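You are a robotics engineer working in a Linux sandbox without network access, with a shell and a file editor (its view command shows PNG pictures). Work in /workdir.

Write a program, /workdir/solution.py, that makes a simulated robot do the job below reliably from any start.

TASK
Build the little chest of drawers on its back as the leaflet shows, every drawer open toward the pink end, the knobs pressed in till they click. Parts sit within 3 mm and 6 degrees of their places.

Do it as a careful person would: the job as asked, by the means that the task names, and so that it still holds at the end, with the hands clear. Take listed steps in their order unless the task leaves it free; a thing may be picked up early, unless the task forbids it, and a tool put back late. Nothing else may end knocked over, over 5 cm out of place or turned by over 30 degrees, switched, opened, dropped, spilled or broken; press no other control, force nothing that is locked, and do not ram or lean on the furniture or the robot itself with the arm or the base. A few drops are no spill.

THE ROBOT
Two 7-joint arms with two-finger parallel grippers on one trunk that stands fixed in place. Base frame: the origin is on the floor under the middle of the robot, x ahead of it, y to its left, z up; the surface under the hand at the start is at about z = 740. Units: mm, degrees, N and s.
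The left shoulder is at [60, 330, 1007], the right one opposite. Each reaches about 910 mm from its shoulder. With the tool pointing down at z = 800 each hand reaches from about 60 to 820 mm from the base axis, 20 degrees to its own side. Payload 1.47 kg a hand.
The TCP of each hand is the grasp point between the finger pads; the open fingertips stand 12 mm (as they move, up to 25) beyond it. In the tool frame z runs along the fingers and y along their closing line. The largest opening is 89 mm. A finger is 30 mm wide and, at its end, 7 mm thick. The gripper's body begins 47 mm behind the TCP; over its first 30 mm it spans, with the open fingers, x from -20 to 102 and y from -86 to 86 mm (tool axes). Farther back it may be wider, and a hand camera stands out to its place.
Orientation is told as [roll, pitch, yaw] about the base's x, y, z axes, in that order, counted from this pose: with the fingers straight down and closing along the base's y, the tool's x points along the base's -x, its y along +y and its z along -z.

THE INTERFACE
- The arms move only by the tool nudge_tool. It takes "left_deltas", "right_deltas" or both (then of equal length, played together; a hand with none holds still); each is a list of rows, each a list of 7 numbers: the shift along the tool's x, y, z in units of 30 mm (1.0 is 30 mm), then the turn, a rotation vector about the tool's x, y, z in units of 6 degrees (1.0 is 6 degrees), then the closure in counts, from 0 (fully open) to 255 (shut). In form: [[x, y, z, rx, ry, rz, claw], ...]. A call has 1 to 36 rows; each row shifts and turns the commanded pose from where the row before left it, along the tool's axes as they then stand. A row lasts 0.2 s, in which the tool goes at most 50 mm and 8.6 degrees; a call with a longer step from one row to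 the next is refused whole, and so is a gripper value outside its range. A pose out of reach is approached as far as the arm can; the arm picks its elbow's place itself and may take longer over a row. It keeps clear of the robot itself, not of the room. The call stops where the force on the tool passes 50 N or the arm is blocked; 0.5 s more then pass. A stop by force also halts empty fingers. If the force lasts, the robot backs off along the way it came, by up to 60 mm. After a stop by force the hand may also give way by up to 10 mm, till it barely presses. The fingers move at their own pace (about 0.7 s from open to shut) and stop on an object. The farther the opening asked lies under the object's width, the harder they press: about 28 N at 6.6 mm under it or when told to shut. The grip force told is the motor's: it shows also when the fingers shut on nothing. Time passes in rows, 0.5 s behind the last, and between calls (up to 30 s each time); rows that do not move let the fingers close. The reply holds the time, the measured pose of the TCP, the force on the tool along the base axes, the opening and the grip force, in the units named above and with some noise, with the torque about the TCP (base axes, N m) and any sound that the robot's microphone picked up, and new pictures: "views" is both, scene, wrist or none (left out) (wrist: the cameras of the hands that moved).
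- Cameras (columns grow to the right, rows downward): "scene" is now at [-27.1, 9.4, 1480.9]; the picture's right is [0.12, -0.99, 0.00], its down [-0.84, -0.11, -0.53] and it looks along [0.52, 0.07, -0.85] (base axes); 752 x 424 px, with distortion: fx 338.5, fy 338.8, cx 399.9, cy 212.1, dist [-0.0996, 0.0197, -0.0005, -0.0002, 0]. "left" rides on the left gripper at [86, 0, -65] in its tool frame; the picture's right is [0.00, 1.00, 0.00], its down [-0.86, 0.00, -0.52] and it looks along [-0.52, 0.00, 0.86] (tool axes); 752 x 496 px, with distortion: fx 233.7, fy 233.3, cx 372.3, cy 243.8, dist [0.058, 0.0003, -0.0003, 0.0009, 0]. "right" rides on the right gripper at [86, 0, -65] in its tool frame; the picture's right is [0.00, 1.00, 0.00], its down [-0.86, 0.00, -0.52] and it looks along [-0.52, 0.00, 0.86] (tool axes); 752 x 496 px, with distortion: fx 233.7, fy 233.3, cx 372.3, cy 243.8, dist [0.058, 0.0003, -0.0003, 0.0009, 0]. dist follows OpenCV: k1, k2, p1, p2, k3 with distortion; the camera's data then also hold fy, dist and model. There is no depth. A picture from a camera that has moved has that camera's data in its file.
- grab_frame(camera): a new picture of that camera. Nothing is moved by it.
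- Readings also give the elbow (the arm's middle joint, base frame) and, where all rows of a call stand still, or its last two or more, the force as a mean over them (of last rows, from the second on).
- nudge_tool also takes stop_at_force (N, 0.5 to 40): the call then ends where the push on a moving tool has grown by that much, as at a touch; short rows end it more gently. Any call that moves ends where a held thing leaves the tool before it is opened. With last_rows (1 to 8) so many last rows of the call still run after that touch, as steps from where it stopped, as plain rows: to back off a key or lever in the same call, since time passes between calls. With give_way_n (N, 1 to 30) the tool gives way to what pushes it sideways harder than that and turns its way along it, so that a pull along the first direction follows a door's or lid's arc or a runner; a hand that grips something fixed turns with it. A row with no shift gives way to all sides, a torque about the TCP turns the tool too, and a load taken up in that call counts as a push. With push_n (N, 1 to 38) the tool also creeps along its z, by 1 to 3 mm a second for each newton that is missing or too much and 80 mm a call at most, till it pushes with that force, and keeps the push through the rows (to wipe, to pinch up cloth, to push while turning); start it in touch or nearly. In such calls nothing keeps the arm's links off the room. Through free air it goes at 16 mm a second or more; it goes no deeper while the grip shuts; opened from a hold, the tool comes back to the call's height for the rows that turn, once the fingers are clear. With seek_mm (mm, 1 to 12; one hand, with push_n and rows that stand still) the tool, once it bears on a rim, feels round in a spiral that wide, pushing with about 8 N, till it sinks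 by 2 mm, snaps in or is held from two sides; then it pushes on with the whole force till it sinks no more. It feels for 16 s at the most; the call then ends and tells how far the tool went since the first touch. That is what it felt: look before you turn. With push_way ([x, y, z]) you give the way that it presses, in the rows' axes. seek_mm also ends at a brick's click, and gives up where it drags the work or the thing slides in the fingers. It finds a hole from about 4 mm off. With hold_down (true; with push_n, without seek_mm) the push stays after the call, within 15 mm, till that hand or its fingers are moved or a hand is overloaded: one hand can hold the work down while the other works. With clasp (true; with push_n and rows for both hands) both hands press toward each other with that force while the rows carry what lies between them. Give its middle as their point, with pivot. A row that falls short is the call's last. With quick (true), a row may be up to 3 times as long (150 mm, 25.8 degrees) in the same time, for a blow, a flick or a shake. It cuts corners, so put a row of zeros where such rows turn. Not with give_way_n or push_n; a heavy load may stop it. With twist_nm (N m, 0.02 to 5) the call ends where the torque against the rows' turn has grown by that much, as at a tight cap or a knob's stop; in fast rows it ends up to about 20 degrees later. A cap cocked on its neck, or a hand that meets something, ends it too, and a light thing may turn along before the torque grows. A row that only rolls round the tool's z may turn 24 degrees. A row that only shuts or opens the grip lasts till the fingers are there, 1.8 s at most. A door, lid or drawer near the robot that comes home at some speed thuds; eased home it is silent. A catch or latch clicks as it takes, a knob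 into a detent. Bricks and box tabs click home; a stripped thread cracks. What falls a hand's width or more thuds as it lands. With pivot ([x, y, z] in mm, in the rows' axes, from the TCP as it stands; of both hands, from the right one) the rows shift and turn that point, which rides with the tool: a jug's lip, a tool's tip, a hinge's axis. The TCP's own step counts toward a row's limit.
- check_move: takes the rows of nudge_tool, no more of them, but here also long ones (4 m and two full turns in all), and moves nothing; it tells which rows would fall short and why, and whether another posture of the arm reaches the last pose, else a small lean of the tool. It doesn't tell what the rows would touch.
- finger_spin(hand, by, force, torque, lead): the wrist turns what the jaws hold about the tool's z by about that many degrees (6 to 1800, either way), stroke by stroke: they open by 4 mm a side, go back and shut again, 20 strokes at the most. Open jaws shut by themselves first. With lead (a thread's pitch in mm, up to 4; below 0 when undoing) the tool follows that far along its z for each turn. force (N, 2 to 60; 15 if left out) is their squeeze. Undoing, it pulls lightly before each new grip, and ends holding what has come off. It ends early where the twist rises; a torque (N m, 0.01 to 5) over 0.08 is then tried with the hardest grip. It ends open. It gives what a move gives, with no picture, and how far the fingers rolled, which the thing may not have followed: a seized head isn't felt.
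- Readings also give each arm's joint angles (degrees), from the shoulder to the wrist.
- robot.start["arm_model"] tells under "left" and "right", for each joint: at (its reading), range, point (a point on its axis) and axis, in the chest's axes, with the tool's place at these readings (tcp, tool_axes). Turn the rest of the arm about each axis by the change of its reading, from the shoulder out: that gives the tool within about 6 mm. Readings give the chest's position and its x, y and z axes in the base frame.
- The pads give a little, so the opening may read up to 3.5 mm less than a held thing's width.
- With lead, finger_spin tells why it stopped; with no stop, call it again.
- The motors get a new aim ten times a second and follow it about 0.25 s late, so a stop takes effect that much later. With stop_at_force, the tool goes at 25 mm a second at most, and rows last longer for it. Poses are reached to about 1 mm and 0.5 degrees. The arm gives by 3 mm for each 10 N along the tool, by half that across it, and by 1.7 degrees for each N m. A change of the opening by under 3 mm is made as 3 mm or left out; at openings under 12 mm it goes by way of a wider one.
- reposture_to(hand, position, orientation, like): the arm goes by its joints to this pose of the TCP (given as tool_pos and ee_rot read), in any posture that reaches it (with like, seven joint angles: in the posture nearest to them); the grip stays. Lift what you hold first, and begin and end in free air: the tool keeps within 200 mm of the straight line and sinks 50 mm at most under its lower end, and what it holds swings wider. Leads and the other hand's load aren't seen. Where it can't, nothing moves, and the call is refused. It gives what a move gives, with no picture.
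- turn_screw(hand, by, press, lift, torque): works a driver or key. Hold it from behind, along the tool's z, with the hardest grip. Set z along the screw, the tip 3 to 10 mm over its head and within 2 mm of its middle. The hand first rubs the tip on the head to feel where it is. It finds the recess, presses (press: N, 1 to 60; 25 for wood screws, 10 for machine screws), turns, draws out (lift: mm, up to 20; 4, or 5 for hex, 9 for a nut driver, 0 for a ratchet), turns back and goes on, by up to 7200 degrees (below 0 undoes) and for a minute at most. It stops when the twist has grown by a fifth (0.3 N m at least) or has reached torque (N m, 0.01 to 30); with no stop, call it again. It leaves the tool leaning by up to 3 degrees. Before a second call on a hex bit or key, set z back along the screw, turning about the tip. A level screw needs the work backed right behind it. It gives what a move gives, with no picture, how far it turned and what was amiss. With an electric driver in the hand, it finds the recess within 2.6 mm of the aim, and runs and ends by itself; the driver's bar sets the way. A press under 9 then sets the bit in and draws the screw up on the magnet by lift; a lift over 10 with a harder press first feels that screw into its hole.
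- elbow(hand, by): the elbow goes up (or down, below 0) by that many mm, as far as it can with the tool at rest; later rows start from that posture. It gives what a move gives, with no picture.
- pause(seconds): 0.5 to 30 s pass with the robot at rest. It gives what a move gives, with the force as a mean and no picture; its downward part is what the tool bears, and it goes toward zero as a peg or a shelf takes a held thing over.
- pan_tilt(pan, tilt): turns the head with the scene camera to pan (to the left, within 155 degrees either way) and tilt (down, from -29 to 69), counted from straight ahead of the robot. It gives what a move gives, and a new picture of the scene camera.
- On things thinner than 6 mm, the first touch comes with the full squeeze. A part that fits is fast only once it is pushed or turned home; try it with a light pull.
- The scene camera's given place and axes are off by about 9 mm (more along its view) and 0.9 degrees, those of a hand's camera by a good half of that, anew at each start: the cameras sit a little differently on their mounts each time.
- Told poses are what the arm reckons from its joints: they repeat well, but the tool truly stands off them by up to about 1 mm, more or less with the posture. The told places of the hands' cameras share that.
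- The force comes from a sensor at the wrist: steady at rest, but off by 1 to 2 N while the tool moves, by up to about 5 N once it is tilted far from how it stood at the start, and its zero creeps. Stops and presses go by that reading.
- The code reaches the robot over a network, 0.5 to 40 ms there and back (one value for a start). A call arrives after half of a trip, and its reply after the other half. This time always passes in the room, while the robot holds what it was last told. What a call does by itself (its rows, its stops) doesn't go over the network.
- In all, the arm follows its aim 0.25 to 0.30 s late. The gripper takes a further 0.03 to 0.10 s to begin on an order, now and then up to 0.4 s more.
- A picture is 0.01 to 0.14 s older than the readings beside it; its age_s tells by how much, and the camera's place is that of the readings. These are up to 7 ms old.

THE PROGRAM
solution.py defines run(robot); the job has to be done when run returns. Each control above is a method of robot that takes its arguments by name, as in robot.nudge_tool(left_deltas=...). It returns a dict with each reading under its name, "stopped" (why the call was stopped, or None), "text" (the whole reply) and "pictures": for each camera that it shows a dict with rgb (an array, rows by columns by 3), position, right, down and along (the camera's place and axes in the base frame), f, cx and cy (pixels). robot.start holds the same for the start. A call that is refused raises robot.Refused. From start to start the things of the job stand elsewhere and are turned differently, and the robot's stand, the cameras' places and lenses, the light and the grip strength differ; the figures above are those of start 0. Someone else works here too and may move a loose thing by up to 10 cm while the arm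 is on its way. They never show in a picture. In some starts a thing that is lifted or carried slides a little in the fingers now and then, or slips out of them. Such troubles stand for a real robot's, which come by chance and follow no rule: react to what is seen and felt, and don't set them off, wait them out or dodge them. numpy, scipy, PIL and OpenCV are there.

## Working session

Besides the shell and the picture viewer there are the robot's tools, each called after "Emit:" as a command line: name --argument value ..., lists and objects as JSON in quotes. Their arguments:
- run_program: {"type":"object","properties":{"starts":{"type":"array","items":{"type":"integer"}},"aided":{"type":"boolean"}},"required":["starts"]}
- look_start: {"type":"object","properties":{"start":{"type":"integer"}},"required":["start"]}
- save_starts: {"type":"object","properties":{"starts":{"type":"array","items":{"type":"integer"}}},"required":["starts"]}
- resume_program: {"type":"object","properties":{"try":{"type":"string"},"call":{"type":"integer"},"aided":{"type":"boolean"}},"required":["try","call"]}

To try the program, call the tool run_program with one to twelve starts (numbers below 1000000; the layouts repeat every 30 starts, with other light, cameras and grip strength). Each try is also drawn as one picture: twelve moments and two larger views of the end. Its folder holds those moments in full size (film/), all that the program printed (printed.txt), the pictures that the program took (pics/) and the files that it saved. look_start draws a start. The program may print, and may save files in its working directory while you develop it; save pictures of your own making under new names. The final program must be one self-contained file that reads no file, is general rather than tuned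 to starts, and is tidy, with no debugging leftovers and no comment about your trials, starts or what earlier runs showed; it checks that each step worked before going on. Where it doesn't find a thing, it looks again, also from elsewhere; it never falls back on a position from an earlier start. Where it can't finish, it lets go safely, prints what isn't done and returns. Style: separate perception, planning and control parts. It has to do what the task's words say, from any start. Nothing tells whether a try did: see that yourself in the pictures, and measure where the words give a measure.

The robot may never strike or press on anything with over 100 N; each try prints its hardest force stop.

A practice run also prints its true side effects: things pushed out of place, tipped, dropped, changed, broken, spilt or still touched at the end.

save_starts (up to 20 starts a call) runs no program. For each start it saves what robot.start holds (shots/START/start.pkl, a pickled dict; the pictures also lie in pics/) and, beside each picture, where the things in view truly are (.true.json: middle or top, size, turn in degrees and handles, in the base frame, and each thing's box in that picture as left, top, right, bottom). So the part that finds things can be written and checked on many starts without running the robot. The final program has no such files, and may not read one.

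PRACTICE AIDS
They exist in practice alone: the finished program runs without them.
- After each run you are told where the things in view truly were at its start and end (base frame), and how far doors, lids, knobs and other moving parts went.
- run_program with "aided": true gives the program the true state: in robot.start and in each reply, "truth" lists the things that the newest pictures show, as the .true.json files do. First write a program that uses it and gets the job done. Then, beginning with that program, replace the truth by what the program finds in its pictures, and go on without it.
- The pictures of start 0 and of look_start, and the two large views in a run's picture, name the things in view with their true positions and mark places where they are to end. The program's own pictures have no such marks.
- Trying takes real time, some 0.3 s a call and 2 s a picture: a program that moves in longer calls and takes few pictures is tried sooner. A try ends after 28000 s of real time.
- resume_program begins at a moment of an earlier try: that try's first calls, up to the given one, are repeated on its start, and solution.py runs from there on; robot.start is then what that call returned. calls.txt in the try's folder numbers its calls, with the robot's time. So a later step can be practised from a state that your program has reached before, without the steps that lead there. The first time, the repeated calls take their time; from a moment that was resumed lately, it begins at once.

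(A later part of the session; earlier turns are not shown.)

```bash
cd /workdir && cat src/40_parts.py src/42_fallen.py
```

```text
# ======================================================================================
# Perception: finding the parts, and calibrating the cameras on them
# ======================================================================================

# How each kind of part can rest: its pose over a spot of the table, and the yaw after which it looks the same.
UPRIGHT, IN_RACK = (shift(z=TABLE), 180), (shift(z=TABLE + RACK_FLOOR), 180)
FLAT = shift(z=TABLE + 1.5) @ turn(x=90) @ shift(z=-DEPTH / 2), 180
RESTS = {
    "back": [UPRIGHT],
    "sleeve": [UPRIGHT],
    "long divider": [IN_RACK, FLAT],
    "cross divider": [IN_RACK, FLAT],
    "drawer": [UPRIGHT, (shift(z=TABLE + 19) @ turn(x=90) @ shift(z=-DEPTH / 2), 180),
               (shift(z=TABLE + 27) @ turn(y=90) @ shift(z=-DEPTH / 2), 180)],
    "knob": [(shift(z=TABLE + KNOB_RADIUS) @ turn(y=-90), 360), (shift(z=TABLE + KNOB_TOP) @ turn(x=180), 1)],
}


def paints_of(kind, colour=None):
    return {"back": ["gold"], "sleeve": ["blue", "board"], "drawer": [colour], "strip": ["wood"],
            "knob": ["brass", "mirroring brass", "glinting brass"]}.get(kind, ["board"])


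def nearest_views(pictures, point, count, radius=0.0):
    """The sharpest pictures among those that show the point, or a place that far beside it."""
    places = point + radius * np.array([(x, y, 0) for x in (-1, 0, 1) for y in (-1, 0, 1)])
    showing = [p for p in pictures if p.shows(places).any()]
    return sorted(showing, key=lambda p: np.linalg.norm(p.eye - point) / p.focal[0])[:count]


def match_silhouette(pictures, shape, paints, frame, reach, yaws, others, cell=None):
    """Slides and turns a resting shape until its silhouette best fills the paint. Gives the pose and a score up to 1."""
    middle = apply(frame, shape.middle)
    cell = cell or min(np.linalg.norm(shape.half) / 20, 2.5)
    turned = [pose(middle) @ turn(z=yaw) @ pose(-middle) @ frame for yaw in yaws]
    span = math.ceil(reach / cell)
    total, weight = (np.zeros((len(turned), 2 * span + 1, 2 * span + 1)) for _ in range(2))
    for picture in pictures:
        rays = np.array([apply(f, shape.pieces) for f in turned]) - picture.eye
        if rays[..., 2].max() > -15:
            continue
        shadows = (picture.eye + rays * ((middle[2] - picture.eye[2]) / rays[..., 2:]) - middle)[..., :2] / cell
        size = math.ceil(np.abs(shadows).max()) + 5
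        if size > 130:
            continue
        points = Grid.around(middle, (size + span) * cell - 1e-6, cell).at(middle[2])
        paint, seen = (m.astype(np.float32) for m in picture.witness(points, paints, picture.open_pixels(others)))
        for k, shadow in enumerate(shadows):
            inside = np.zeros((2 * size + 1, 2 * size + 1), np.uint8)
            for piece in shadow:
                hull = cv2.convexHull(np.round((piece[:, ::-1] + size) * 16).astype(np.int32))
                cv2.fillConvexPoly(inside, hull, 1, cv2.LINE_8, 4)
            ring = cv2.dilate(inside, cv2.getStructuringElement(cv2.MORPH_ELLIPSE, (7, 7))) - inside
            inside, ring = np.float32(inside / inside.sum()), np.float32(ring / ring.sum())
            visible = cv2.matchTemplate(seen, inside, cv2.TM_CCORR)
            total[k] += cv2.matchTemplate(paint, 2 * inside - 0.6 * ring, cv2.TM_CCORR) - visible
            weight[k] += visible
    k, i, j = np.unravel_index(total.argmax(), total.shape)
    return shift((i - span) * cell, (j - span) * cell) @ turned[k], total[k, i, j] / max(weight[k, i, j], 0.7)


def likely_spots(pictures, shape, paints, rest, world, others, count):
    """Places on the table where the pictures agree on the paint, the likeliest first."""
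    size = np.sort(np.abs(rest[:3, :3]) @ shape.half)[1] * 2
    grid = Grid(min(size / 4, 6.0))
    points = grid.at(apply(rest, shape.middle)[2])
    paint, seen = tally(pictures, points, paints, others)
    usable = world.on_table(points) & (world.fixtures.distance(points.reshape(-1, 3)).reshape(seen.shape) > 5)
    width, share = max(2, round(0.8 * size / grid.cell)), (paint / (seen + 0.2)) ** 2
    merit = (ndimage.uniform_filter(share, width) - 0.9 * ndimage.uniform_filter(share, 3 * width)) * usable
    spots = []
    while merit.max() > 0.04 and len(spots) < count:
        spots.append(points.reshape(-1, 3)[merit.argmax()])
        merit[np.linalg.norm(points - spots[-1], axis=2) < 0.9 * size] = 0
    return spots


def search(pictures, shape, paints, rests, world, skip, tries):
    """Poses of a shape that rests on the table and is none of the things known, as (score, pose), the best first."""
    others = world.solids(skip).grown(1.5)
    found = []
    for rest, period in rests:
        radius = np.linalg.norm(shape.half)
        yaws = np.arange(0, period, np.clip(240 / radius, 3, 15))
        for spot in likely_spots(pictures, shape, paints[:1], rest, world, others, tries):
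            frame, views = shift(*(spot - apply(rest, shape.middle))) @ rest, nearest_views(pictures, spot, 4)
            frame, score = match_silhouette(views, shape, paints, frame, 0.6 * radius, yaws, others)
            found.append((score, frame))
    return sorted(found, key=lambda f: -f[0])


def rack_spots(pictures, world, others):
    """Places where boards may stand, those nearest to the kit's other parts first."""
    kit = np.mean([t.middle for t in world.things if t.kind in ("back", "sleeve")], 0)
    spots = likely_spots(pictures, SHAPES["sleeve"], ["board"], IN_RACK[0], world, others, 4)
    return sorted(spots, key=lambda spot: np.linalg.norm(spot - kit))


def top_edges(pictures, spot, others, count, reach=120):
    """Boards that stand in the rack near a spot, found by their bright top edges, the plainest first.

    Each is given as its score and pose under each kind's name; the kinds differ in length and notches."""
    points = Grid.around(spot, reach, 1.0).at(TABLE + RACK_FLOOR + DEPTH)
    layers = []
    for picture in pictures:
        paint, seen = picture.witness(points, ["board", "white"], picture.open_pixels(others))
        light = np.log(sample(picture.smooth, picture.project(points)).sum(2) + 6)
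        sharpness = picture.focal[0] / np.linalg.norm(picture.eye - points[reach, reach])
        layers.append((np.dstack([light, cv2.dilate(paint, np.ones((5, 5))), seen]).astype(np.float32), sharpness ** 2))
    if not layers:
        return []
    line = np.c_[np.arange(-70, 71), np.zeros(141), np.full(141, DEPTH - 1)]
    kernels = {kind: np.float32(SHAPES[kind].boxes.distance(line) < 0)[:, None] / 118 for kind in DIVIDERS}
    yaws, scores = np.arange(0, 180, 2.0), {kind: [] for kind in DIVIDERS}
    for yaw in yaws:
        total, weight = 0, 0.05
        for layer, trust in layers:
            turned = cv2.warpAffine(layer, cv2.getRotationMatrix2D((reach, reach), -yaw, 1), layer.shape[:2])
            light, paint, seen = np.moveaxis(turned, 2, 0)
            rise = light - np.maximum(np.roll(light, 4, 1), np.roll(light, -4, 1))
            total, weight = total + trust * seen * (2 * np.clip(rise / 0.1, 0, 1) * paint - 1), weight + trust * seen
        for kind, kernel in kernels.items():
            scores[kind].append(cv2.filter2D(np.float32(total / weight), -1, kernel, borderType=cv2.BORDER_CONSTANT))
    scores = {kind: np.array(maps) for kind, maps in scores.items()}
    offsets = points[..., :2] - points[reach, reach, :2]
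    places = np.array([offsets @ rotation((0, 0, yaw))[:2, :2].T for yaw in yaws], np.float32) + points[reach, reach, :2]
    merit, found = np.maximum(*scores.values()), []
    while len(found) < count and merit.max() > 0:
        k, i, j = np.unravel_index(merit.argmax(), merit.shape)
        first = max(i - 10, 0)
        rows = {kind: first + maps[k, first:i + 11, j].argmax() for kind, maps in scores.items()}
        found.append({kind: (scores[kind][k, row, j], flat_pose(*places[k, row, j], TABLE + RACK_FLOOR, yaws[k]))
                      for kind, row in rows.items()})
        local = (places - places[k, i, j]) @ rotation((0, 0, yaws[k]))[:2, :2]
        merit[(np.abs(local) < (100, 15)).all(-1)] = 0
    return found


def find_hole(picture, place, reach):
    """The pixel of a drawer's hole on the level of `place`, within reach of it; None if it isn't plain to see."""
    def patch(centre, radius, cell):
        points = Grid.around(centre, radius, cell).at(place[2])
        return sample(picture.smooth, picture.project(points)).sum(2) + 1, points

    if not picture.shows(place[None])[0] or unit(picture.eye - place)[2] < 0.35:
        return None
    grey, points = patch(place, reach + 6, 0.5)
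    grey = cv2.GaussianBlur(grey, (0, 0), 2.5)
    around = [np.roll(grey, (round(11 * math.cos(a)), round(11 * math.sin(a))), (0, 1)) for a in np.arange(12) * math.pi / 6]
    darkness = (grey / np.min(around, 0))[12:-12, 12:-12]
    if darkness.min() > 0.85:
        return None
    centre = points[12:-12, 12:-12].reshape(-1, 3)[darkness.argmin()]
    for _ in range(3):
        grey, points = patch(centre, 5.5, 0.25)
        radii = np.linalg.norm(points - centre, axis=2)
        face = np.median(grey[(radii > 4.3) & (radii < 5.5)])
        weights = np.clip((face - grey) / max(face - np.median(grey[radii < 2]), 1) * 1.5 - 0.25, 0, 1) * (radii < 4.3)
        if weights.sum() < 40:
            return None
        centre = np.average(points.reshape(-1, 3), 0, weights.ravel())
    return picture.project(centre) if picture.shows(centre[None])[0] else None


def centred_on_top(picture, frame):
    """An upright knob's pose, slid level until its evenly lit top fits the picture. Also how well it fits, up to 1."""
    top = apply(frame, KNOB_TOP * UP)
    points = Grid.around(top, 11, 0.2).at(top[2])
    radii, radius = np.linalg.norm(points - top, axis=2), KNOB_PROFILE[0, 1]
    light = np.log(sample(picture.smooth, picture.project(points)) + 6)
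    alike = np.float32(np.exp(-((light - np.median(light[radii < 3], 0)) ** 2).sum(2) / 0.45 ** 2))
    disc = np.float32(2.0 * (radii < radius) - (radii < radius + 1.5))[17:-17, 17:-17]
    merit = cv2.GaussianBlur(cv2.matchTemplate(alike, disc, cv2.TM_CCORR), (0, 0), 3) / (radii < radius).sum()
    return pose(points[38:-38, 38:-38].reshape(-1, 3)[merit.argmax()] - top) @ frame, merit.max()


def calibrate_on_holes(pictures, drawers):
    """Adjusts the cameras' mounts and the drawers' places until the holes agree in all the pictures."""
    cameras = list(dict.fromkeys(p.camera for p in pictures))
    holes = np.array([apply(d.pose, DEPTH * UP) for d in drawers])
    values = np.zeros(6 * len(cameras) + 2 * len(holes))

    def unpack(v):
        mounts = {camera: twist(v[6 * k:6 * k + 6]) for k, camera in enumerate(cameras)}
        return mounts, holes + np.pad(v[6 * len(cameras):].reshape(-1, 2), ((0, 0), (0, 1)))

    for reach, tolerances in ((15.0, (8, 3, 1.5)), (4.0, (1, 0.5, 0.4))):
        sightings = [(p, k, find_hole(p, hole, reach)) for p in pictures for k, hole in enumerate(unpack(values)[1])]
        sightings = [s for s in sightings if s[2] is not None]
        if len(sightings) < 4:
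            return 0

        def errors(v, sightings=sightings):
            mounts, places = unpack(v)
            return np.concatenate([p.project(places[k], p.told @ mounts[p.camera]) - uv for p, k, uv in sightings])

        for tolerance in tolerances:
            spread = ([5.0] * 3 + [0.6] * 3) * len(cameras) + [20.0] * holes[:, :2].size
            values = minimise(errors, np.full(2 * len(sightings), 10.0), spread, values, tolerance=tolerance)
        for camera, mount in unpack(values)[0].items():
            camera.correction = mount
    for drawer, before, after in zip(drawers, holes, unpack(values)[1]):
        drawer.pose = pose(after - before) @ drawer.pose
    return int((np.abs(errors(values).reshape(-1, 2)).max(1) < 1).sum())

# ======================================================================================
# Perception: finding a part that has fallen and may lie anyhow
# ======================================================================================


class Witness:
    """What one picture says about a part with these paints, where the things already known don't hide it."""

    def __init__(self, picture, paints, known):
        self.picture = picture
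        height, width = picture.rgb.shape[:2]
        pixels = np.stack(np.meshgrid(np.arange(width), np.arange(height)), -1).astype(np.float32)
        self.paint = cv2.GaussianBlur(picture.painted(pixels, paints).astype(np.float32), (0, 0), 0.8)
        coarse = pixels[1::3, 1::3]
        rays = np.array_split(picture.eye + picture.rays(coarse), 40)
        depth = np.concatenate([(known + picture.screens).reach(picture.eye, batch) for batch in rays])
        depth = np.minimum(depth, 3000).reshape(coarse.shape[:2]).astype(np.float32)
        self.depth = cv2.resize(depth, (width, height), interpolation=cv2.INTER_NEAREST)
        self.depth[[0, 1, -2, -1]] = self.depth[:, [0, 1, -2, -1]] = 0

    def _sight(self, points):
        pixels, way = self.picture.project(points), points - self.picture.eye
        return pixels, (np.linalg.norm(way, axis=-1) < sample(self.depth, pixels)) & (way @ self.picture.frame[:3, 2] > 10)

    def paint_at(self, points):
        """For each point: how surely it has the paint, and whether it is in open view."""
        pixels, seen = self._sight(points)
        return sample(self.paint, pixels) * seen, seen

    def score(self, shape, frames, blur):
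        """For each pose of a shape's middle: how well paint fills the shape and edges run along its hull."""
        paint, seen = self.paint_at(apply_each(frames, shape.core - shape.middle))
        points, ways, sides = hull_edges(shape)
        pixels, plain = self._sight(apply_each(frames, points))
        along = unit(self.picture.project(apply_each(frames, points + ways)) - pixels)
        eyes = np.einsum("nji,nj->ni", frames[:, :3, :3], self.picture.eye - frames[:, :3, 3])
        plain &= ((eyes[:, None] - points) * sides > 0).any(2)
        edges = self.picture.edge_strength(pixels, along[..., ::-1] * (1, -1), blur)
        return (2 * paint - seen).mean(1) + 3 * (plain * (edges - 0.15)).mean(1)


@functools.lru_cache(maxsize=None)
def hull_edges(shape):
    """Points on the edges of a shape's hull, from its middle, with their directions and the faces that meet there."""
    rows = []
    for axis, signs in itertools.product(range(3), itertools.product((-1, 1), repeat=2)):
        way, sides, count = np.eye(3)[axis], np.insert(signs, axis, 0), round(shape.half[axis] / shape.half.sum() * 13)
        rows += [((sides + way * (2 * k + 1 - count) / count) * shape.half, way, sides) for k in range(count)]
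    return [np.array(column, float) for column in zip(*rows)]


def painted_space(witnesses, near, reach, cell):
    """Points over the table round a place, and for each the share of the pictures that show the paint there."""
    grid = Grid.around(near, reach, cell)
    points = np.array([grid.at(TABLE + level) for level in np.arange(1.5, 2 * DEPTH, cell)])
    paint, seen = np.sum([witness.paint_at(points) for witness in witnesses], 0)
    return points, paint / np.maximum(seen, 2)


def tumbled_poses(witnesses, shape, near, reach):
    """Poses round a place that a box-like part may have, the likeliest first: many guesses each climb to their best."""
    points, share = painted_space(witnesses, near, reach, 4.0)
    spots, dice, count = points[share > 0.75], np.random.default_rng(0), 8000
    if len(spots) < 10:
        return []
    corners, swing = shape.hull.corners()[0] - shape.middle, math.degrees(1 / np.linalg.norm(shape.half))

    def rated(frames, blur):
        frames[:, 2, 3] += np.maximum(TABLE - apply_each(frames, corners)[..., 2].min(1), 0)
        return np.concatenate([sum(w.score(shape, batch, blur) for w in witnesses)
                               for batch in np.array_split(frames, len(frames) // 500 + 1)])

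    def best_distinct(frames, scores, count, apart):
        frames, kept = frames[np.argsort(-scores)], []
        traits = np.c_[frames[:, :3, 3], np.einsum("nij,j,nkj->nik", frames[:, :3, :3], shape.half / 2,
                                                   frames[:, :3, :3]).reshape(-1, 9)]
        free = np.ones(len(frames), bool)
        while free.any() and len(kept) < count:
            kept.append(free.argmax())
            free &= np.linalg.norm(traits - traits[kept[-1]], axis=1) > apart
        return frames[kept]

    tilts = dice.normal(0, 1, (count, 3)) * dice.choice((2.0, 12.0, 40.0), (count, 1))
    frames = twists(np.c_[dice.choice(spots, count), tilts]) @ twists(np.outer(dice.uniform(0, 360, count), np.eye(6)[5]))
    frames[:, :3, :3] = frames[:, :3, :3] @ dice.choice(QUARTER_TURNS, count)
    scores = rated(frames, 4.0)
    for count, tries, step, blur in ((300, 5, 7.0, 4.0), (120, 10, 3.5, 2.5), (40, 25, 1.8, 1.2), (12, 40, 0.8, 0.0)):
        frames = best_distinct(frames, scores, count, 2 * step + 2)
        scores, rows = rated(frames, blur), np.arange(len(frames))
        for _ in range(10):
            steps = dice.normal(0, step, (tries * len(frames), 6)) * dice.choice((0, 0.4, 1.2), (tries * len(frames), 6))
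            guesses = np.tile(frames, (tries, 1, 1)) @ twists(steps * np.repeat((1, swing), 3))
            options = np.r_[scores, rated(guesses, blur)].reshape(tries + 1, -1)
            frames = np.r_[frames, guesses].reshape(tries + 1, -1, 4, 4)[options.argmax(0), rows]
            scores = options.max(0)
    return list(best_distinct(frames, scores, 5, 4) @ pose(-shape.middle))


def knob_poses(witnesses, near, reach):
    """Rough resting poses for a knob round a place, on the table or on top of something."""
    points, share = painted_space(witnesses, near, reach, 2.5)
    merit, frames = ndimage.uniform_filter(share ** 2, 4), []
    while merit.max() > 0.3 and len(frames) < 8:
        centre = points.reshape(-1, 3)[merit.argmax()]
        around = np.linalg.norm(points - centre, axis=-1)
        centre = np.average(points[around < 14], 0, share[around < 14] ** 4)
        level = centre[2] - TABLE - KNOB_RADIUS
        level = next((known for known in (0, FLOOR + DEPTH) if abs(level - known) < 4), max(level, 0))
        frames += [shift(*centre[:2], level) @ rest for rest, _ in RESTS["knob"]]
        merit[around < 22] = 0
    return frames


def levelled(frame, shape, anyhow=False):
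    """The pose set exactly on the table, if one of the shape's faces lies about there; or else as it would settle."""
    axis = (np.abs(frame[2, :3]) / shape.half).argmax()
    normal, middle = frame[:3, axis] * np.sign(frame[2, axis]), apply(frame, shape.middle)
    if not anyhow and (normal[2] < math.cos(math.radians(2)) or middle[2] - shape.half[axis] > TABLE + 1.3):
        return frame
    axes = rotation(unit(np.cross(normal, UP)) * math.degrees(math.acos(min(normal[2], 1)))) @ frame[:3, :3]
    return pose((*middle[:2], TABLE + shape.half[axis]), axes) @ pose(-shape.middle)
```

```bash
cd /workdir && cat src/45_tracking.py; awk 'length>120{n++} END{print n}' src/*.py;  awk 'length>124{print FILENAME":"FNR": "length}' src/*.py
```

```text
# ======================================================================================
# Perception: keeping track of the parts
# ======================================================================================


def spun(frame, shape, axis):
    """The pose turned half round one of its own axes, about the shape's middle."""
    return frame @ pose(shape.middle) @ turn(*(180 * np.eye(3)[axis])) @ pose(-shape.middle)


def face_unevenness(pictures, frame, side, screens):
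    """How unevenly lit a drawer's big face is in its best view: an open side is uneven. None without such a view."""
    grid = np.stack(np.meshgrid(np.arange(-22, 23, 2.0), [19.0 * side], np.arange(8, 53, 2.0)), -1).reshape(-1, 3)
    points, middle = apply(frame, grid), apply(frame, grid.mean(0))
    sizes = [side * frame[:3, 1] @ (p.eye - middle) * p.focal[0] / ((p.eye - middle) ** 2).sum() for p in pictures]
    for k in np.argsort(sizes)[::-1]:
        if sizes[k] > 0.13 and pictures[k].shows(points, screens).all():
            light = np.log(sample(pictures[k].smooth, pictures[k].project(points)).sum(1) + 6)
            light = cv2.blur(light.reshape(23, 23), (3, 3)).ravel()
            plane = np.c_[np.ones(len(grid)), grid[:, ::2]]
            return float(np.std(light - plane @ np.linalg.lstsq(plane, light, rcond=None)[0]))
    return None


def shows_hole(pictures, frame, screens):
    """Whether the drawer's face that should have the hole has it; None if no picture looks at that face."""
    angles = np.arange(8) * math.pi / 4
    ring = np.c_[np.cos(angles), np.sin(angles), np.zeros(8)]
    spots = np.array([(x, y, DEPTH) for x in (-1.5, 0, 1.5) for y in (-1.5, 0, 1.5)])
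    face = apply(frame, DEPTH * UP)
    sizes = [frame[:3, 2] @ (p.eye - face) * p.focal[0] / ((p.eye - face) ** 2).sum() * p.shows(face[None], screens)[0]
             for p in pictures]
    if max(sizes, default=0) < 0.3:
        return None
    picture = pictures[int(np.argmax(sizes))]

    def light(points):
        return sample(picture.smooth, picture.project(apply(frame, points))).sum(-1)

    return bool((light(spots) / light(spots[:, None] + 6 * ring).min(1)).min() < 0.85)


class Tracker:
    """Keeps the world's things in line with the pictures."""

    def __init__(self, world):
        self.world = world

    def _mates(self, thing):
        """The things that move with this one."""
        return [thing] if thing.place is None else self.world.chest

    def _screens(self, thing, frame):
        """What may hide a thing that has this pose."""
        middle, screens = apply(frame, thing.shape.middle), Boxes()
        for mate in self._mates(thing):
            if mate is not thing:
                screens += mate.shape.boxes.moved(frame @ inverse(thing.pose) @ mate.pose)
        above = middle[2] - 3 if thing.kind == "knob" else -math.inf
        return (screens + self.world.solids(self._mates(thing), near=middle, above=above)).grown(-0.2)

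    def _fit(self, thing, frame, pictures, wide=1.0):
        """Slides and turns a pose, at its height, to where the pictures show the thing. Also how well they agree."""
        shape, screens = thing.shape, self._screens(thing, frame)
        views = nearest_views(pictures, apply(frame, shape.middle), 4, 0.7 * shape.half[1])
        if thing.kind == "knob":
            def match(start, reach, yaws, cell):
                yaws = yaws if abs(frame[2, 2]) < 0.5 else [0]
                return match_silhouette(views[:3], shape, paints_of("knob"), start, reach, yaws, screens, cell)

            alike, turned = (match(frame, 6 * wide, yaws, 0.6) for yaws in (range(-24, 25, 12), range(36, 325, 12)))
            return match(turned[0] if turned[1] > alike[1] + 0.06 else alike[0], 2, range(-10, 11, 2), 0.3)
        swing = wide * min(5.0, 170 / np.linalg.norm(shape.half))
        ranges = {0: (3 * wide, 0.75 * wide), 1: (3 * wide, 0.75 * wide), 5: (swing, swing / 4)}
        if thing.kind in DIVIDERS and frame[2, 2] > 0.99:
            pivot, spread = frame, (3, 3, 0.01, 2, 0, 3)
        else:
            pivot, spread = pose(apply(frame, shape.middle)), (3, 3, 0.01, 0, 0, 3)
        return fit_pose(views, shape, search_pose(views, shape, frame, pivot, ranges, screens), pivot, spread, screens)

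    def _fit_freely(self, thing, frame, witnesses):
        """Refines a pose in all six ways. Also gives how well edges and paint agree with it."""
        pictures, shape, screens = [w.picture for w in witnesses], thing.shape, self._screens(thing, frame)
        if thing.kind == "knob":
            return self._fit(thing, frame, pictures)
        frame, merit = fit_pose(pictures, shape, self._turned_right(thing, frame, pictures),
                                pose(apply(frame, shape.middle)), [3] * 6, screens)
        paint, seen = np.sum([w.paint_at(apply(frame, shape.core)) for w in witnesses], (0, 2))
        return levelled(frame, shape), merit * paint / max(seen, 0.4 * len(shape.core))

    def _turned_right(self, thing, frame, pictures):
        """Of the poses with the same silhouette, the one that the details show; in doubt, the nearest to the last."""
        shape, screens = thing.shape, self.world.solids([thing], coarse=True).grown(2)
        options = [frame, spun(frame, shape, 2)]
        options += [spun(option, shape, 1) for option in options]

        def merit(option):
            nearness = -gap(option, thing.pose)[1] / 1000
            if thing.kind == "drawer":
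                mouth, bottom = (face_unevenness(pictures, option, side, screens) for side in (-1, 1))
                holes = [shows_hole(pictures, end, screens) for end in (option, spun(option, shape, 1))]
                votes = [0 if u is None else np.clip((u - 0.065) / 0.03, -1, 1) for u in (mouth, bottom)]
                votes += [0 if h is None else 2 * h - 1 for h in holes]
                return np.dot(votes, (1, -1, 1, -1)) + nearness
            if thing.kind in DIVIDERS:
                views = nearest_views(pictures, apply(frame, shape.middle), 3, 20)
                outlines = [Outline(p, shape, option, self._screens(thing, option)) for p in views]
                return sum(o.strength(option[None])[0] - 0.2 * len(o.points) for o in outlines if len(o.points)) + nearness
            return option[2, 2] + nearness

        return frame if thing.kind == "knob" else max(options, key=merit)

    def _moved(self, thing, frame):
        """Takes over a new pose; what is built together moves together."""
        motion = frame @ inverse(thing.pose)
        if gap(frame, thing.pose)[0] > 8:
            thing.missed = []
        for part in self._mates(thing):
            part.pose, part.lost = rigid(motion @ part.pose), False

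    def _looks(self, thing):
        """The shape and the paints by which a thing's silhouette is known."""
        if thing.place is None or thing.kind == "back":
            return thing.shape, paints_of(thing.kind, thing.colour)
        return Shape(thing.shape.hull, []), ["blue", "board", "gold"] + list(ROWS)

    def in_view(self, thing, picture):
        """Whether nothing hides the place where the thing should be."""
        return sample(picture.open_pixels(self._screens(thing, thing.pose)), picture.project(thing.skin)).mean() > 0.85

    def follow(self, thing, pictures):
        """Refines the pose of a thing that should be about where it was. Tells whether it is there."""
        frame, merit = self._fit(thing, thing.pose, pictures)
        if merit < 0.75 and thing.kind != "knob":
            rough, score = match_silhouette(nearest_views(pictures, thing.middle, 3), *self._looks(thing), thing.pose, 14,
                                            np.arange(-12, 13, 3), self.world.solids(self._mates(thing)).grown(1.5))
            if score > 0.2:
                frame, merit = max((frame, merit), self._fit(thing, rough, pictures), key=lambda fit: fit[1])
        if merit < (0.3 if thing.kind == "knob" else 0.42):
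            return False
        lying = thing.kind in DIVIDERS and abs(frame[2, 2]) < 0.8
        self._moved(thing, self._turned_right(thing, frame, pictures) if thing.kind == "drawer" or lying else frame)
        return True

    def candidates(self, thing, pictures, rests=None, tries=4):
        """Rough poses of a lost thing as it may rest on the table, as (score, pose), the best first."""
        if thing.place is not None:
            rests = [(shift(z=TABLE + thing.place[2, 3]), 180)]
        found = search(pictures, *self._looks(thing), rests or RESTS[thing.kind], self.world, self._mates(thing), tries)
        others = self.world.solids(self._mates(thing), coarse=True)
        return [(score, frame) for score, frame in found
                if score > 0.15 and others.distance(apply(frame, [thing.shape.middle]))[0] > 0]

    def seek(self, thing, pictures, rests=None):
        """Searches the whole table for a lost thing. Tells whether it was found."""
        fits = [(score, *self._fit(thing, frame, pictures, 1.4)) for score, frame in self.candidates(thing, pictures, rests)[:4]]
        fits = [fit for fit in fits if fit[2] > (0.3 if thing.kind == "knob" else 0.45)]
        if fits:
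            frame = max(fits, key=lambda fit: fit[2] * math.sqrt(fit[0]))[1]
            self._moved(thing, self._turned_right(thing, frame, pictures) if thing.place is None else
                        min(frame, spun(frame, thing.shape, 2), key=lambda option: gap(option, thing.pose)[1]))
        return bool(fits)

    def seek_anyhow(self, thing, pictures, near, reach):
        """Searches round a place for a loose part, however it lies. Tells whether it was found."""
        known = self.world.solids([thing]).grown(-0.3)
        witnesses = [Witness(p, paints_of(thing.kind, thing.colour), known) for p in pictures]
        frames = knob_poses(witnesses, near, reach) if thing.kind == "knob" else \
            tumbled_poses(witnesses, thing.shape, near, reach)
        seats = {tuple(place[:2, 3]): self.world.seat(place) for place in self.world.places_for(thing)}
        slots = [self.world.rack.pose @ shift(0, k * RACK_PITCH, RACK_FLOOR) for k in (-1, 0, 1) if thing.kind in DIVIDERS]
        frames += [frame for frame in [*seats.values(), *slots, thing.pose] if np.linalg.norm((frame[:3, 3] - near)[:2]) < reach]
        frames += [self._fit(thing, frame, pictures, 1.4)[0] for _, frame in self.candidates(thing, pictures, tries=2)[:2]]
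        frame, merit = max((self._fit_freely(thing, frame, witnesses) for frame in frames), key=lambda fit: fit[1],
                           default=(None, 0))
        if merit > 0.4:
            self._moved(thing, frame)
        return merit > 0.4

    def seek_in_rack(self, dividers, pictures):
        """Finds these dividers side by side in their rack. Tells whether all of them were found."""
        others, best = self.world.solids(dividers).grown(1.5), (0.55 * len(dividers), None)
        for spot in rack_spots(pictures, self.world, others):
            boards = top_edges(nearest_views(pictures, spot, 3), spot, others, len(dividers))
            for order in itertools.permutations(boards, len(dividers)):
                scores, frames = zip(*(board[thing.kind] for board, thing in zip(order, dividers)))
                if all(abs(wrap(yaw_of(frame) - yaw_of(frames[0]), 180)) < 7 for frame in frames):
                    best = max(best, (sum(scores), frames), key=lambda option: option[0])
            if best[0] > 0.75 * len(dividers):
                break
        for thing, frame in zip(dividers, best[1] or ()):
            self._moved(thing, frame)
        found = best[1] is not None and all([self.follow(thing, pictures) for thing in dividers])
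        if found and len(dividers) == 3:
            middle = np.mean([thing.middle for thing in dividers], 0)
            self._moved(self.world.rack, flat_pose(*middle[:2], TABLE, yaw_of(dividers[0].pose)))
        return found

    def glimpse(self, thing, pictures):
        """Places a standing thing roughly, by its silhouette alone."""
        for score, frame in self.candidates(thing, pictures, [UPRIGHT], 3)[:1]:
            if score > 0.3:
                self._moved(thing, frame)

    def follow_chest(self, pictures):
        """Refines the chest's pose, and then where the dividers stand in their play. Tells whether it is there."""
        if not self.follow(self.world.base, pictures):
            return False
        for part in self.world.chest:
            if part.kind in DIVIDERS:
                screens, seat = self.world.solids([part], near=part.middle).grown(-0.2), self.world.seat(part.place)
                part.pose = fit_pose(pictures, part.shape, seat, seat, (0, 0.3, 0, 0, 0, 0.25), screens)[0]
        return True

    def align(self, picture):
        """Turns a picture's camera so that it shows the chest where it is known to be: the arms disagree a little."""
        base = self.world.base
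        screens, eye = self._screens(base, base.pose), picture.frame
        start = search_pose([picture], base.shape, base.pose, eye, {3: (1.2, 0.2), 4: (1.2, 0.2)}, screens)
        frame, merit = fit_pose([picture], base.shape, start, eye, (0.7, 0.7, 0.7, 1, 1, 0.3), screens, base.pose)
        if merit > 0.5:
            picture.told = base.pose @ inverse(frame) @ picture.told

    def opening_for(self, thing, place, picture):
        """The seat of a part, moved to the middle of the opening that it has to go through."""
        seat = self.world.seat(place)
        if thing.kind == "knob":
            top = seat[:3, 3] - KNOB_COLLAR * UP
            drawer = min((t for t in self.world.chest if t.kind == "drawer"), key=lambda t: np.linalg.norm(t.middle - top))
            pixel = find_hole(picture, top, 3)
            if pixel is not None and picture.shows(top[None], thing.shape.boxes.grown(2).moved(thing.pose))[0]:
                drawer.pose = pose(picture.on_level(pixel, top[2])[0] - apply(drawer.pose, DEPTH * UP)) @ drawer.pose
            return pose(apply(drawer.pose, (DEPTH + KNOB_COLLAR) * UP), seat[:3, :3])
        if thing.kind == "drawer":
            for part in self.world.chest:
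                home = self.world.seat(part.place)
                if part.kind in DIVIDERS and abs(apply(inverse(home), seat[:3, 3])[1]) < 35:
                    offset = apply(inverse(part.pose), seat[:3, 3])[1] - apply(inverse(home), seat[:3, 3])[1]
                    seat = pose(-offset / 2 * home[:3, 1]) @ seat
            seat = seat @ shift(x=math.copysign(0.2, place[0, 3]))
        return seat

    def height_over_seat(self, thing, pictures):
        """Fits a part that has been let go in the chest. Gives how high it stands; None if it isn't seen there."""
        seat = self.world.seat(thing.place)
        if thing.kind == "knob":
            others = self.world.solids([thing], above=seat[2, 3])
            scores = [match_silhouette([p], thing.shape, paints_of("knob"), seat, 3, [0], others, 0.5)[1] for p in pictures]
            return 0.0 if max(scores) > 0.2 else None
        screens, fits = self.world.solids([thing], near=thing.middle).grown(-0.2), []
        for height in (0, 4, 8, 12, 16, 20):
            fits.append(fit_pose(pictures, thing.shape, raised(seat, height), seat, (0.4, 0.4, 30, 0.1, 0.1, 0.5), screens))
            if fits[-1][1] > 0.7:
                break
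        frame, merit = max(fits, key=lambda fit: fit[1])
        return frame[2, 3] - seat[2, 3] if merit > 0.35 else None

    def held_pose(self, thing, pictures, opening):
        """Where a held thing truly is, as it may have slid or swung between the pads; where it was, if that is unclear.

        The first picture is the holding hand's, which sees a board that it pinches only edge-on."""
        if thing.kind == "knob":
            fits = [match_silhouette(pictures, thing.shape, paints_of("knob"), thing.pose, reach, [0], Boxes(), 0.25)
                    for reach in (2.5, 7)]
            frame, score = fits[bool(fits[1][1] > fits[0][1] + 0.1)]
            sharper, merit = centred_on_top(pictures[0], frame) if frame[2, 2] > 0.9 else (None, 0)
            return sharper if merit > 0.5 else frame if score > 0.45 else thing.pose
        screens, watched = self.world.solids([thing], near=thing.middle).grown(-0.2), len(pictures) > 1
        pivot, free = pictures[0].tool @ shift(z=fingertip(opening) - 9), (2, 1, 2, 0.4, 2, 0.3)
        start = search_pose(pictures, thing.shape, thing.pose, pivot, {0: (1.5, 0.5), 1: (1.5, 0.5)}, screens)
        frame, merit = fit_pose(pictures, thing.shape, start, pivot, free if watched else (1, 1, 0.2, 0.4, 0.6, 0.3),
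                                screens, thing.pose)
        if watched or merit < 0.7 and (thing.kind not in DIVIDERS or opening > 10):
            starts = [search_pose(pictures[-1:], thing.shape, frame, pivot, {0: (9, 1), 2: (15, 1), 4: (16, 1)}, screens)]
            if watched:     # a board that has slid to the fingertips may hang askew
                rolled = search_pose(pictures[:1], thing.shape, starts[0], pivot, {1: (2, 0.5), 3: (12, 1)}, screens)
                starts.append(search_pose(pictures, thing.shape, rolled, pivot, {0: (3, 1), 2: (6, 1), 3: (2, 1)}, screens))
            for start in starts:
                other = fit_pose(pictures, thing.shape, start, pivot, free, screens)
                if other[1] > merit + (0.03 if watched else 0.12):
                    frame, merit = other
        return frame if merit > 0.3 else thing.pose
38
src/40_parts.py:150: 125
src/45_tracking.py:157: 129
src/45_tracking.py:173: 129
src/50_motion_planning.py:140: 127
src/60_move_planning.py:67: 127
src/60_move_planning.py:176: 128
src/60_move_planning.py:204: 126
src/60_move_planning.py:277: 125
src/60_move_planning.py:295: 135
src/60_move_planning.py:402: 133
src/85_fitter.py:302: 129
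```

```bash
cd /workdir && awk 'length>120{print substr(FILENAME,5,2)":"FNR": "$0}' src/*.py; which black pyflakes ruff flake8 pylint; python3 -m pyflakes --version
```

```text
20:105:     boxes = Boxes.spanning((-a, a, -b, b, DEPTH - front, DEPTH), (-a, a, -b, b, 0, wall), (-a, a, b - wall, b, 0, DEPTH),
35:23:         return np.stack([*np.meshgrid(self.xs, self.ys, indexing="ij"), np.full((len(self.xs), len(self.ys)), height)], -1)
40:33:     """Slides and turns a resting shape until its silhouette best fills the paint. Gives the pose and a score up to 1."""
40:127:     places = np.array([offsets @ rotation((0, 0, yaw))[:2, :2].T for yaw in yaws], np.float32) + points[reach, reach, :2]
40:150:     around = [np.roll(grey, (round(11 * math.cos(a)), round(11 * math.sin(a))), (0, 1)) for a in np.arange(12) * math.pi / 6]
42:24:         return pixels, (np.linalg.norm(way, axis=-1) < sample(self.depth, pixels)) & (way @ self.picture.frame[:3, 2] > 10)
42:85:     frames = twists(np.c_[dice.choice(spots, count), tilts]) @ twists(np.outer(dice.uniform(0, 360, count), np.eye(6)[5]))
42:92:             steps = dice.normal(0, step, (tries * len(frames), 6)) * dice.choice((0, 0.4, 1.2), (tries * len(frames), 6))
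45:109:                 return sum(o.strength(option[None])[0] - 0.2 * len(o.points) for o in outlines if len(o.points)) + nearness
45:136:             rough, score = match_silhouette(nearest_views(pictures, thing.middle, 3), *self._looks(thing), thing.pose, 14,
45:157:         fits = [(score, *self._fit(thing, frame, pictures, 1.4)) for score, frame in self.candidates(thing, pictures, rests)[:4]]
45:172:         slots = [self.world.rack.pose @ shift(0, k * RACK_PITCH, RACK_FLOOR) for k in (-1, 0, 1) if thing.kind in DIVIDERS]
45:173:         frames += [frame for frame in [*seats.values(), *slots, thing.pose] if np.linalg.norm((frame[:3, 3] - near)[:2]) < reach]
45:174:         frames += [self._fit(thing, frame, pictures, 1.4)[0] for _, frame in self.candidates(thing, pictures, tries=2)[:2]]
45:230:             drawer = min((t for t in self.world.chest if t.kind == "drawer"), key=lambda t: np.linalg.norm(t.middle - top))
45:249:             scores = [match_silhouette([p], thing.shape, paints_of("knob"), seat, 3, [0], others, 0.5)[1] for p in pictures]
45:253:             fits.append(fit_pose(pictures, thing.shape, raised(seat, height), seat, (0.4, 0.4, 30, 0.1, 0.1, 0.5), screens))
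45:275:             starts = [search_pose(pictures[-1:], thing.shape, frame, pivot, {0: (9, 1), 2: (15, 1), 4: (16, 1)}, screens)]
45:278:                 starts.append(search_pose(pictures, thing.shape, rolled, pivot, {0: (3, 1), 2: (6, 1), 3: (2, 1)}, screens))
50:140:             option[0], [raised(option[1], 60), option[1]], 0)[1] + max(20 - self.room_for_hand([raised(option[1], 20)], 0), 0))
60:16:         self.tool, self.width, self.opening, self.cost, self.short, self.bears = tool, width, opening, cost, short, bears
60:67:     """The tool's pose in a resting part's axes, with the pads' lowest corners just over the table and `inset` past a point."""
60:176:         """The cost of each hand and grip that can take the thing from that pose, or leave it there; none over `slack` too dear.
60:178:         The clutter is known only roughly, and errs on the large side: if `daring`, fingers may feel their way into it."""
60:204:         return self._stance_cost(hand, raised(tool, ENTRY[thing.kind] + 40), tool, grip.width) + (max(4 - room, 0) / 1.5) ** 2
60:275:         """The best move that lays a board over a corner of the chest, where the fingers can reach well past its edges."""
60:277:         for (hand, grip), cost in sorted((take for take in takes.items() if take[0][1].bears), key=lambda take: take[1])[:3]:
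60:295:         for pitch, yaw, depth, y, height in itertools.product((0, -35, 30, -70), (0, 30, -30), (130, 190), (0, 100, -100), (130, 200)):
60:310:         """The best move that passes the thing to the other hand, to be built in or passed back; None if there is none."""
60:312:             return [(builder(self.motion.other(giver), second)[0] + second.cost + 6 * thing.missed.count(second), second)
60:330:         """The shifts in one direction that nothing bars, each with its cost and the pose in which the thing then rests."""
60:402:                 takes = self._takes(thing, thing.pose, GRIPS[thing.kind], daring=True, slack=2 if thing.kind == "knob" else math.inf)
70:177:         return self.picture(pictures.get(self.side) or self.rig.call("grab_frame", camera=self.side)["pictures"][self.side])
85:164:         """Measures the held part and the chest in the same pictures. Gives the tool's pose with the part in its seat."""
85:178:         """Lowers a part that has entered the chest, easing it past what it catches on. Tells whether it is far enough in.
85:210:         """Tries the knob's peg on its hole with light touches, and presses it in once it sinks. Tells whether it clicked.
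85:302:         {"build in": self.build_in, "set down": self.set_down, "hand over": self.hand_over, "drag": self.drag}[move.action](move)
90:108:         print("Not built in:", ", ".join(str(t) for t in job.world.loose(*ENTRY)) or "nothing, but the last check failed")which: no black in (/usr/local/sbin:/usr/local/bin:/usr/sbin:/usr/bin:/sbin:/bin)
which: no pyflakes in (/usr/local/sbin:/usr/local/bin:/usr/sbin:/usr/bin:/sbin:/bin)
which: no ruff in (/usr/local/sbin:/usr/local/bin:/usr/sbin:/usr/bin:/sbin:/bin)
which: no flake8 in (/usr/local/sbin:/usr/local/bin:/usr/sbin:/usr/bin:/sbin:/bin)
which: no pylint in (/usr/local/sbin:/usr/local/bin:/usr/sbin:/usr/bin:/sbin:/bin)
python3.13: No module named pyflakes
```

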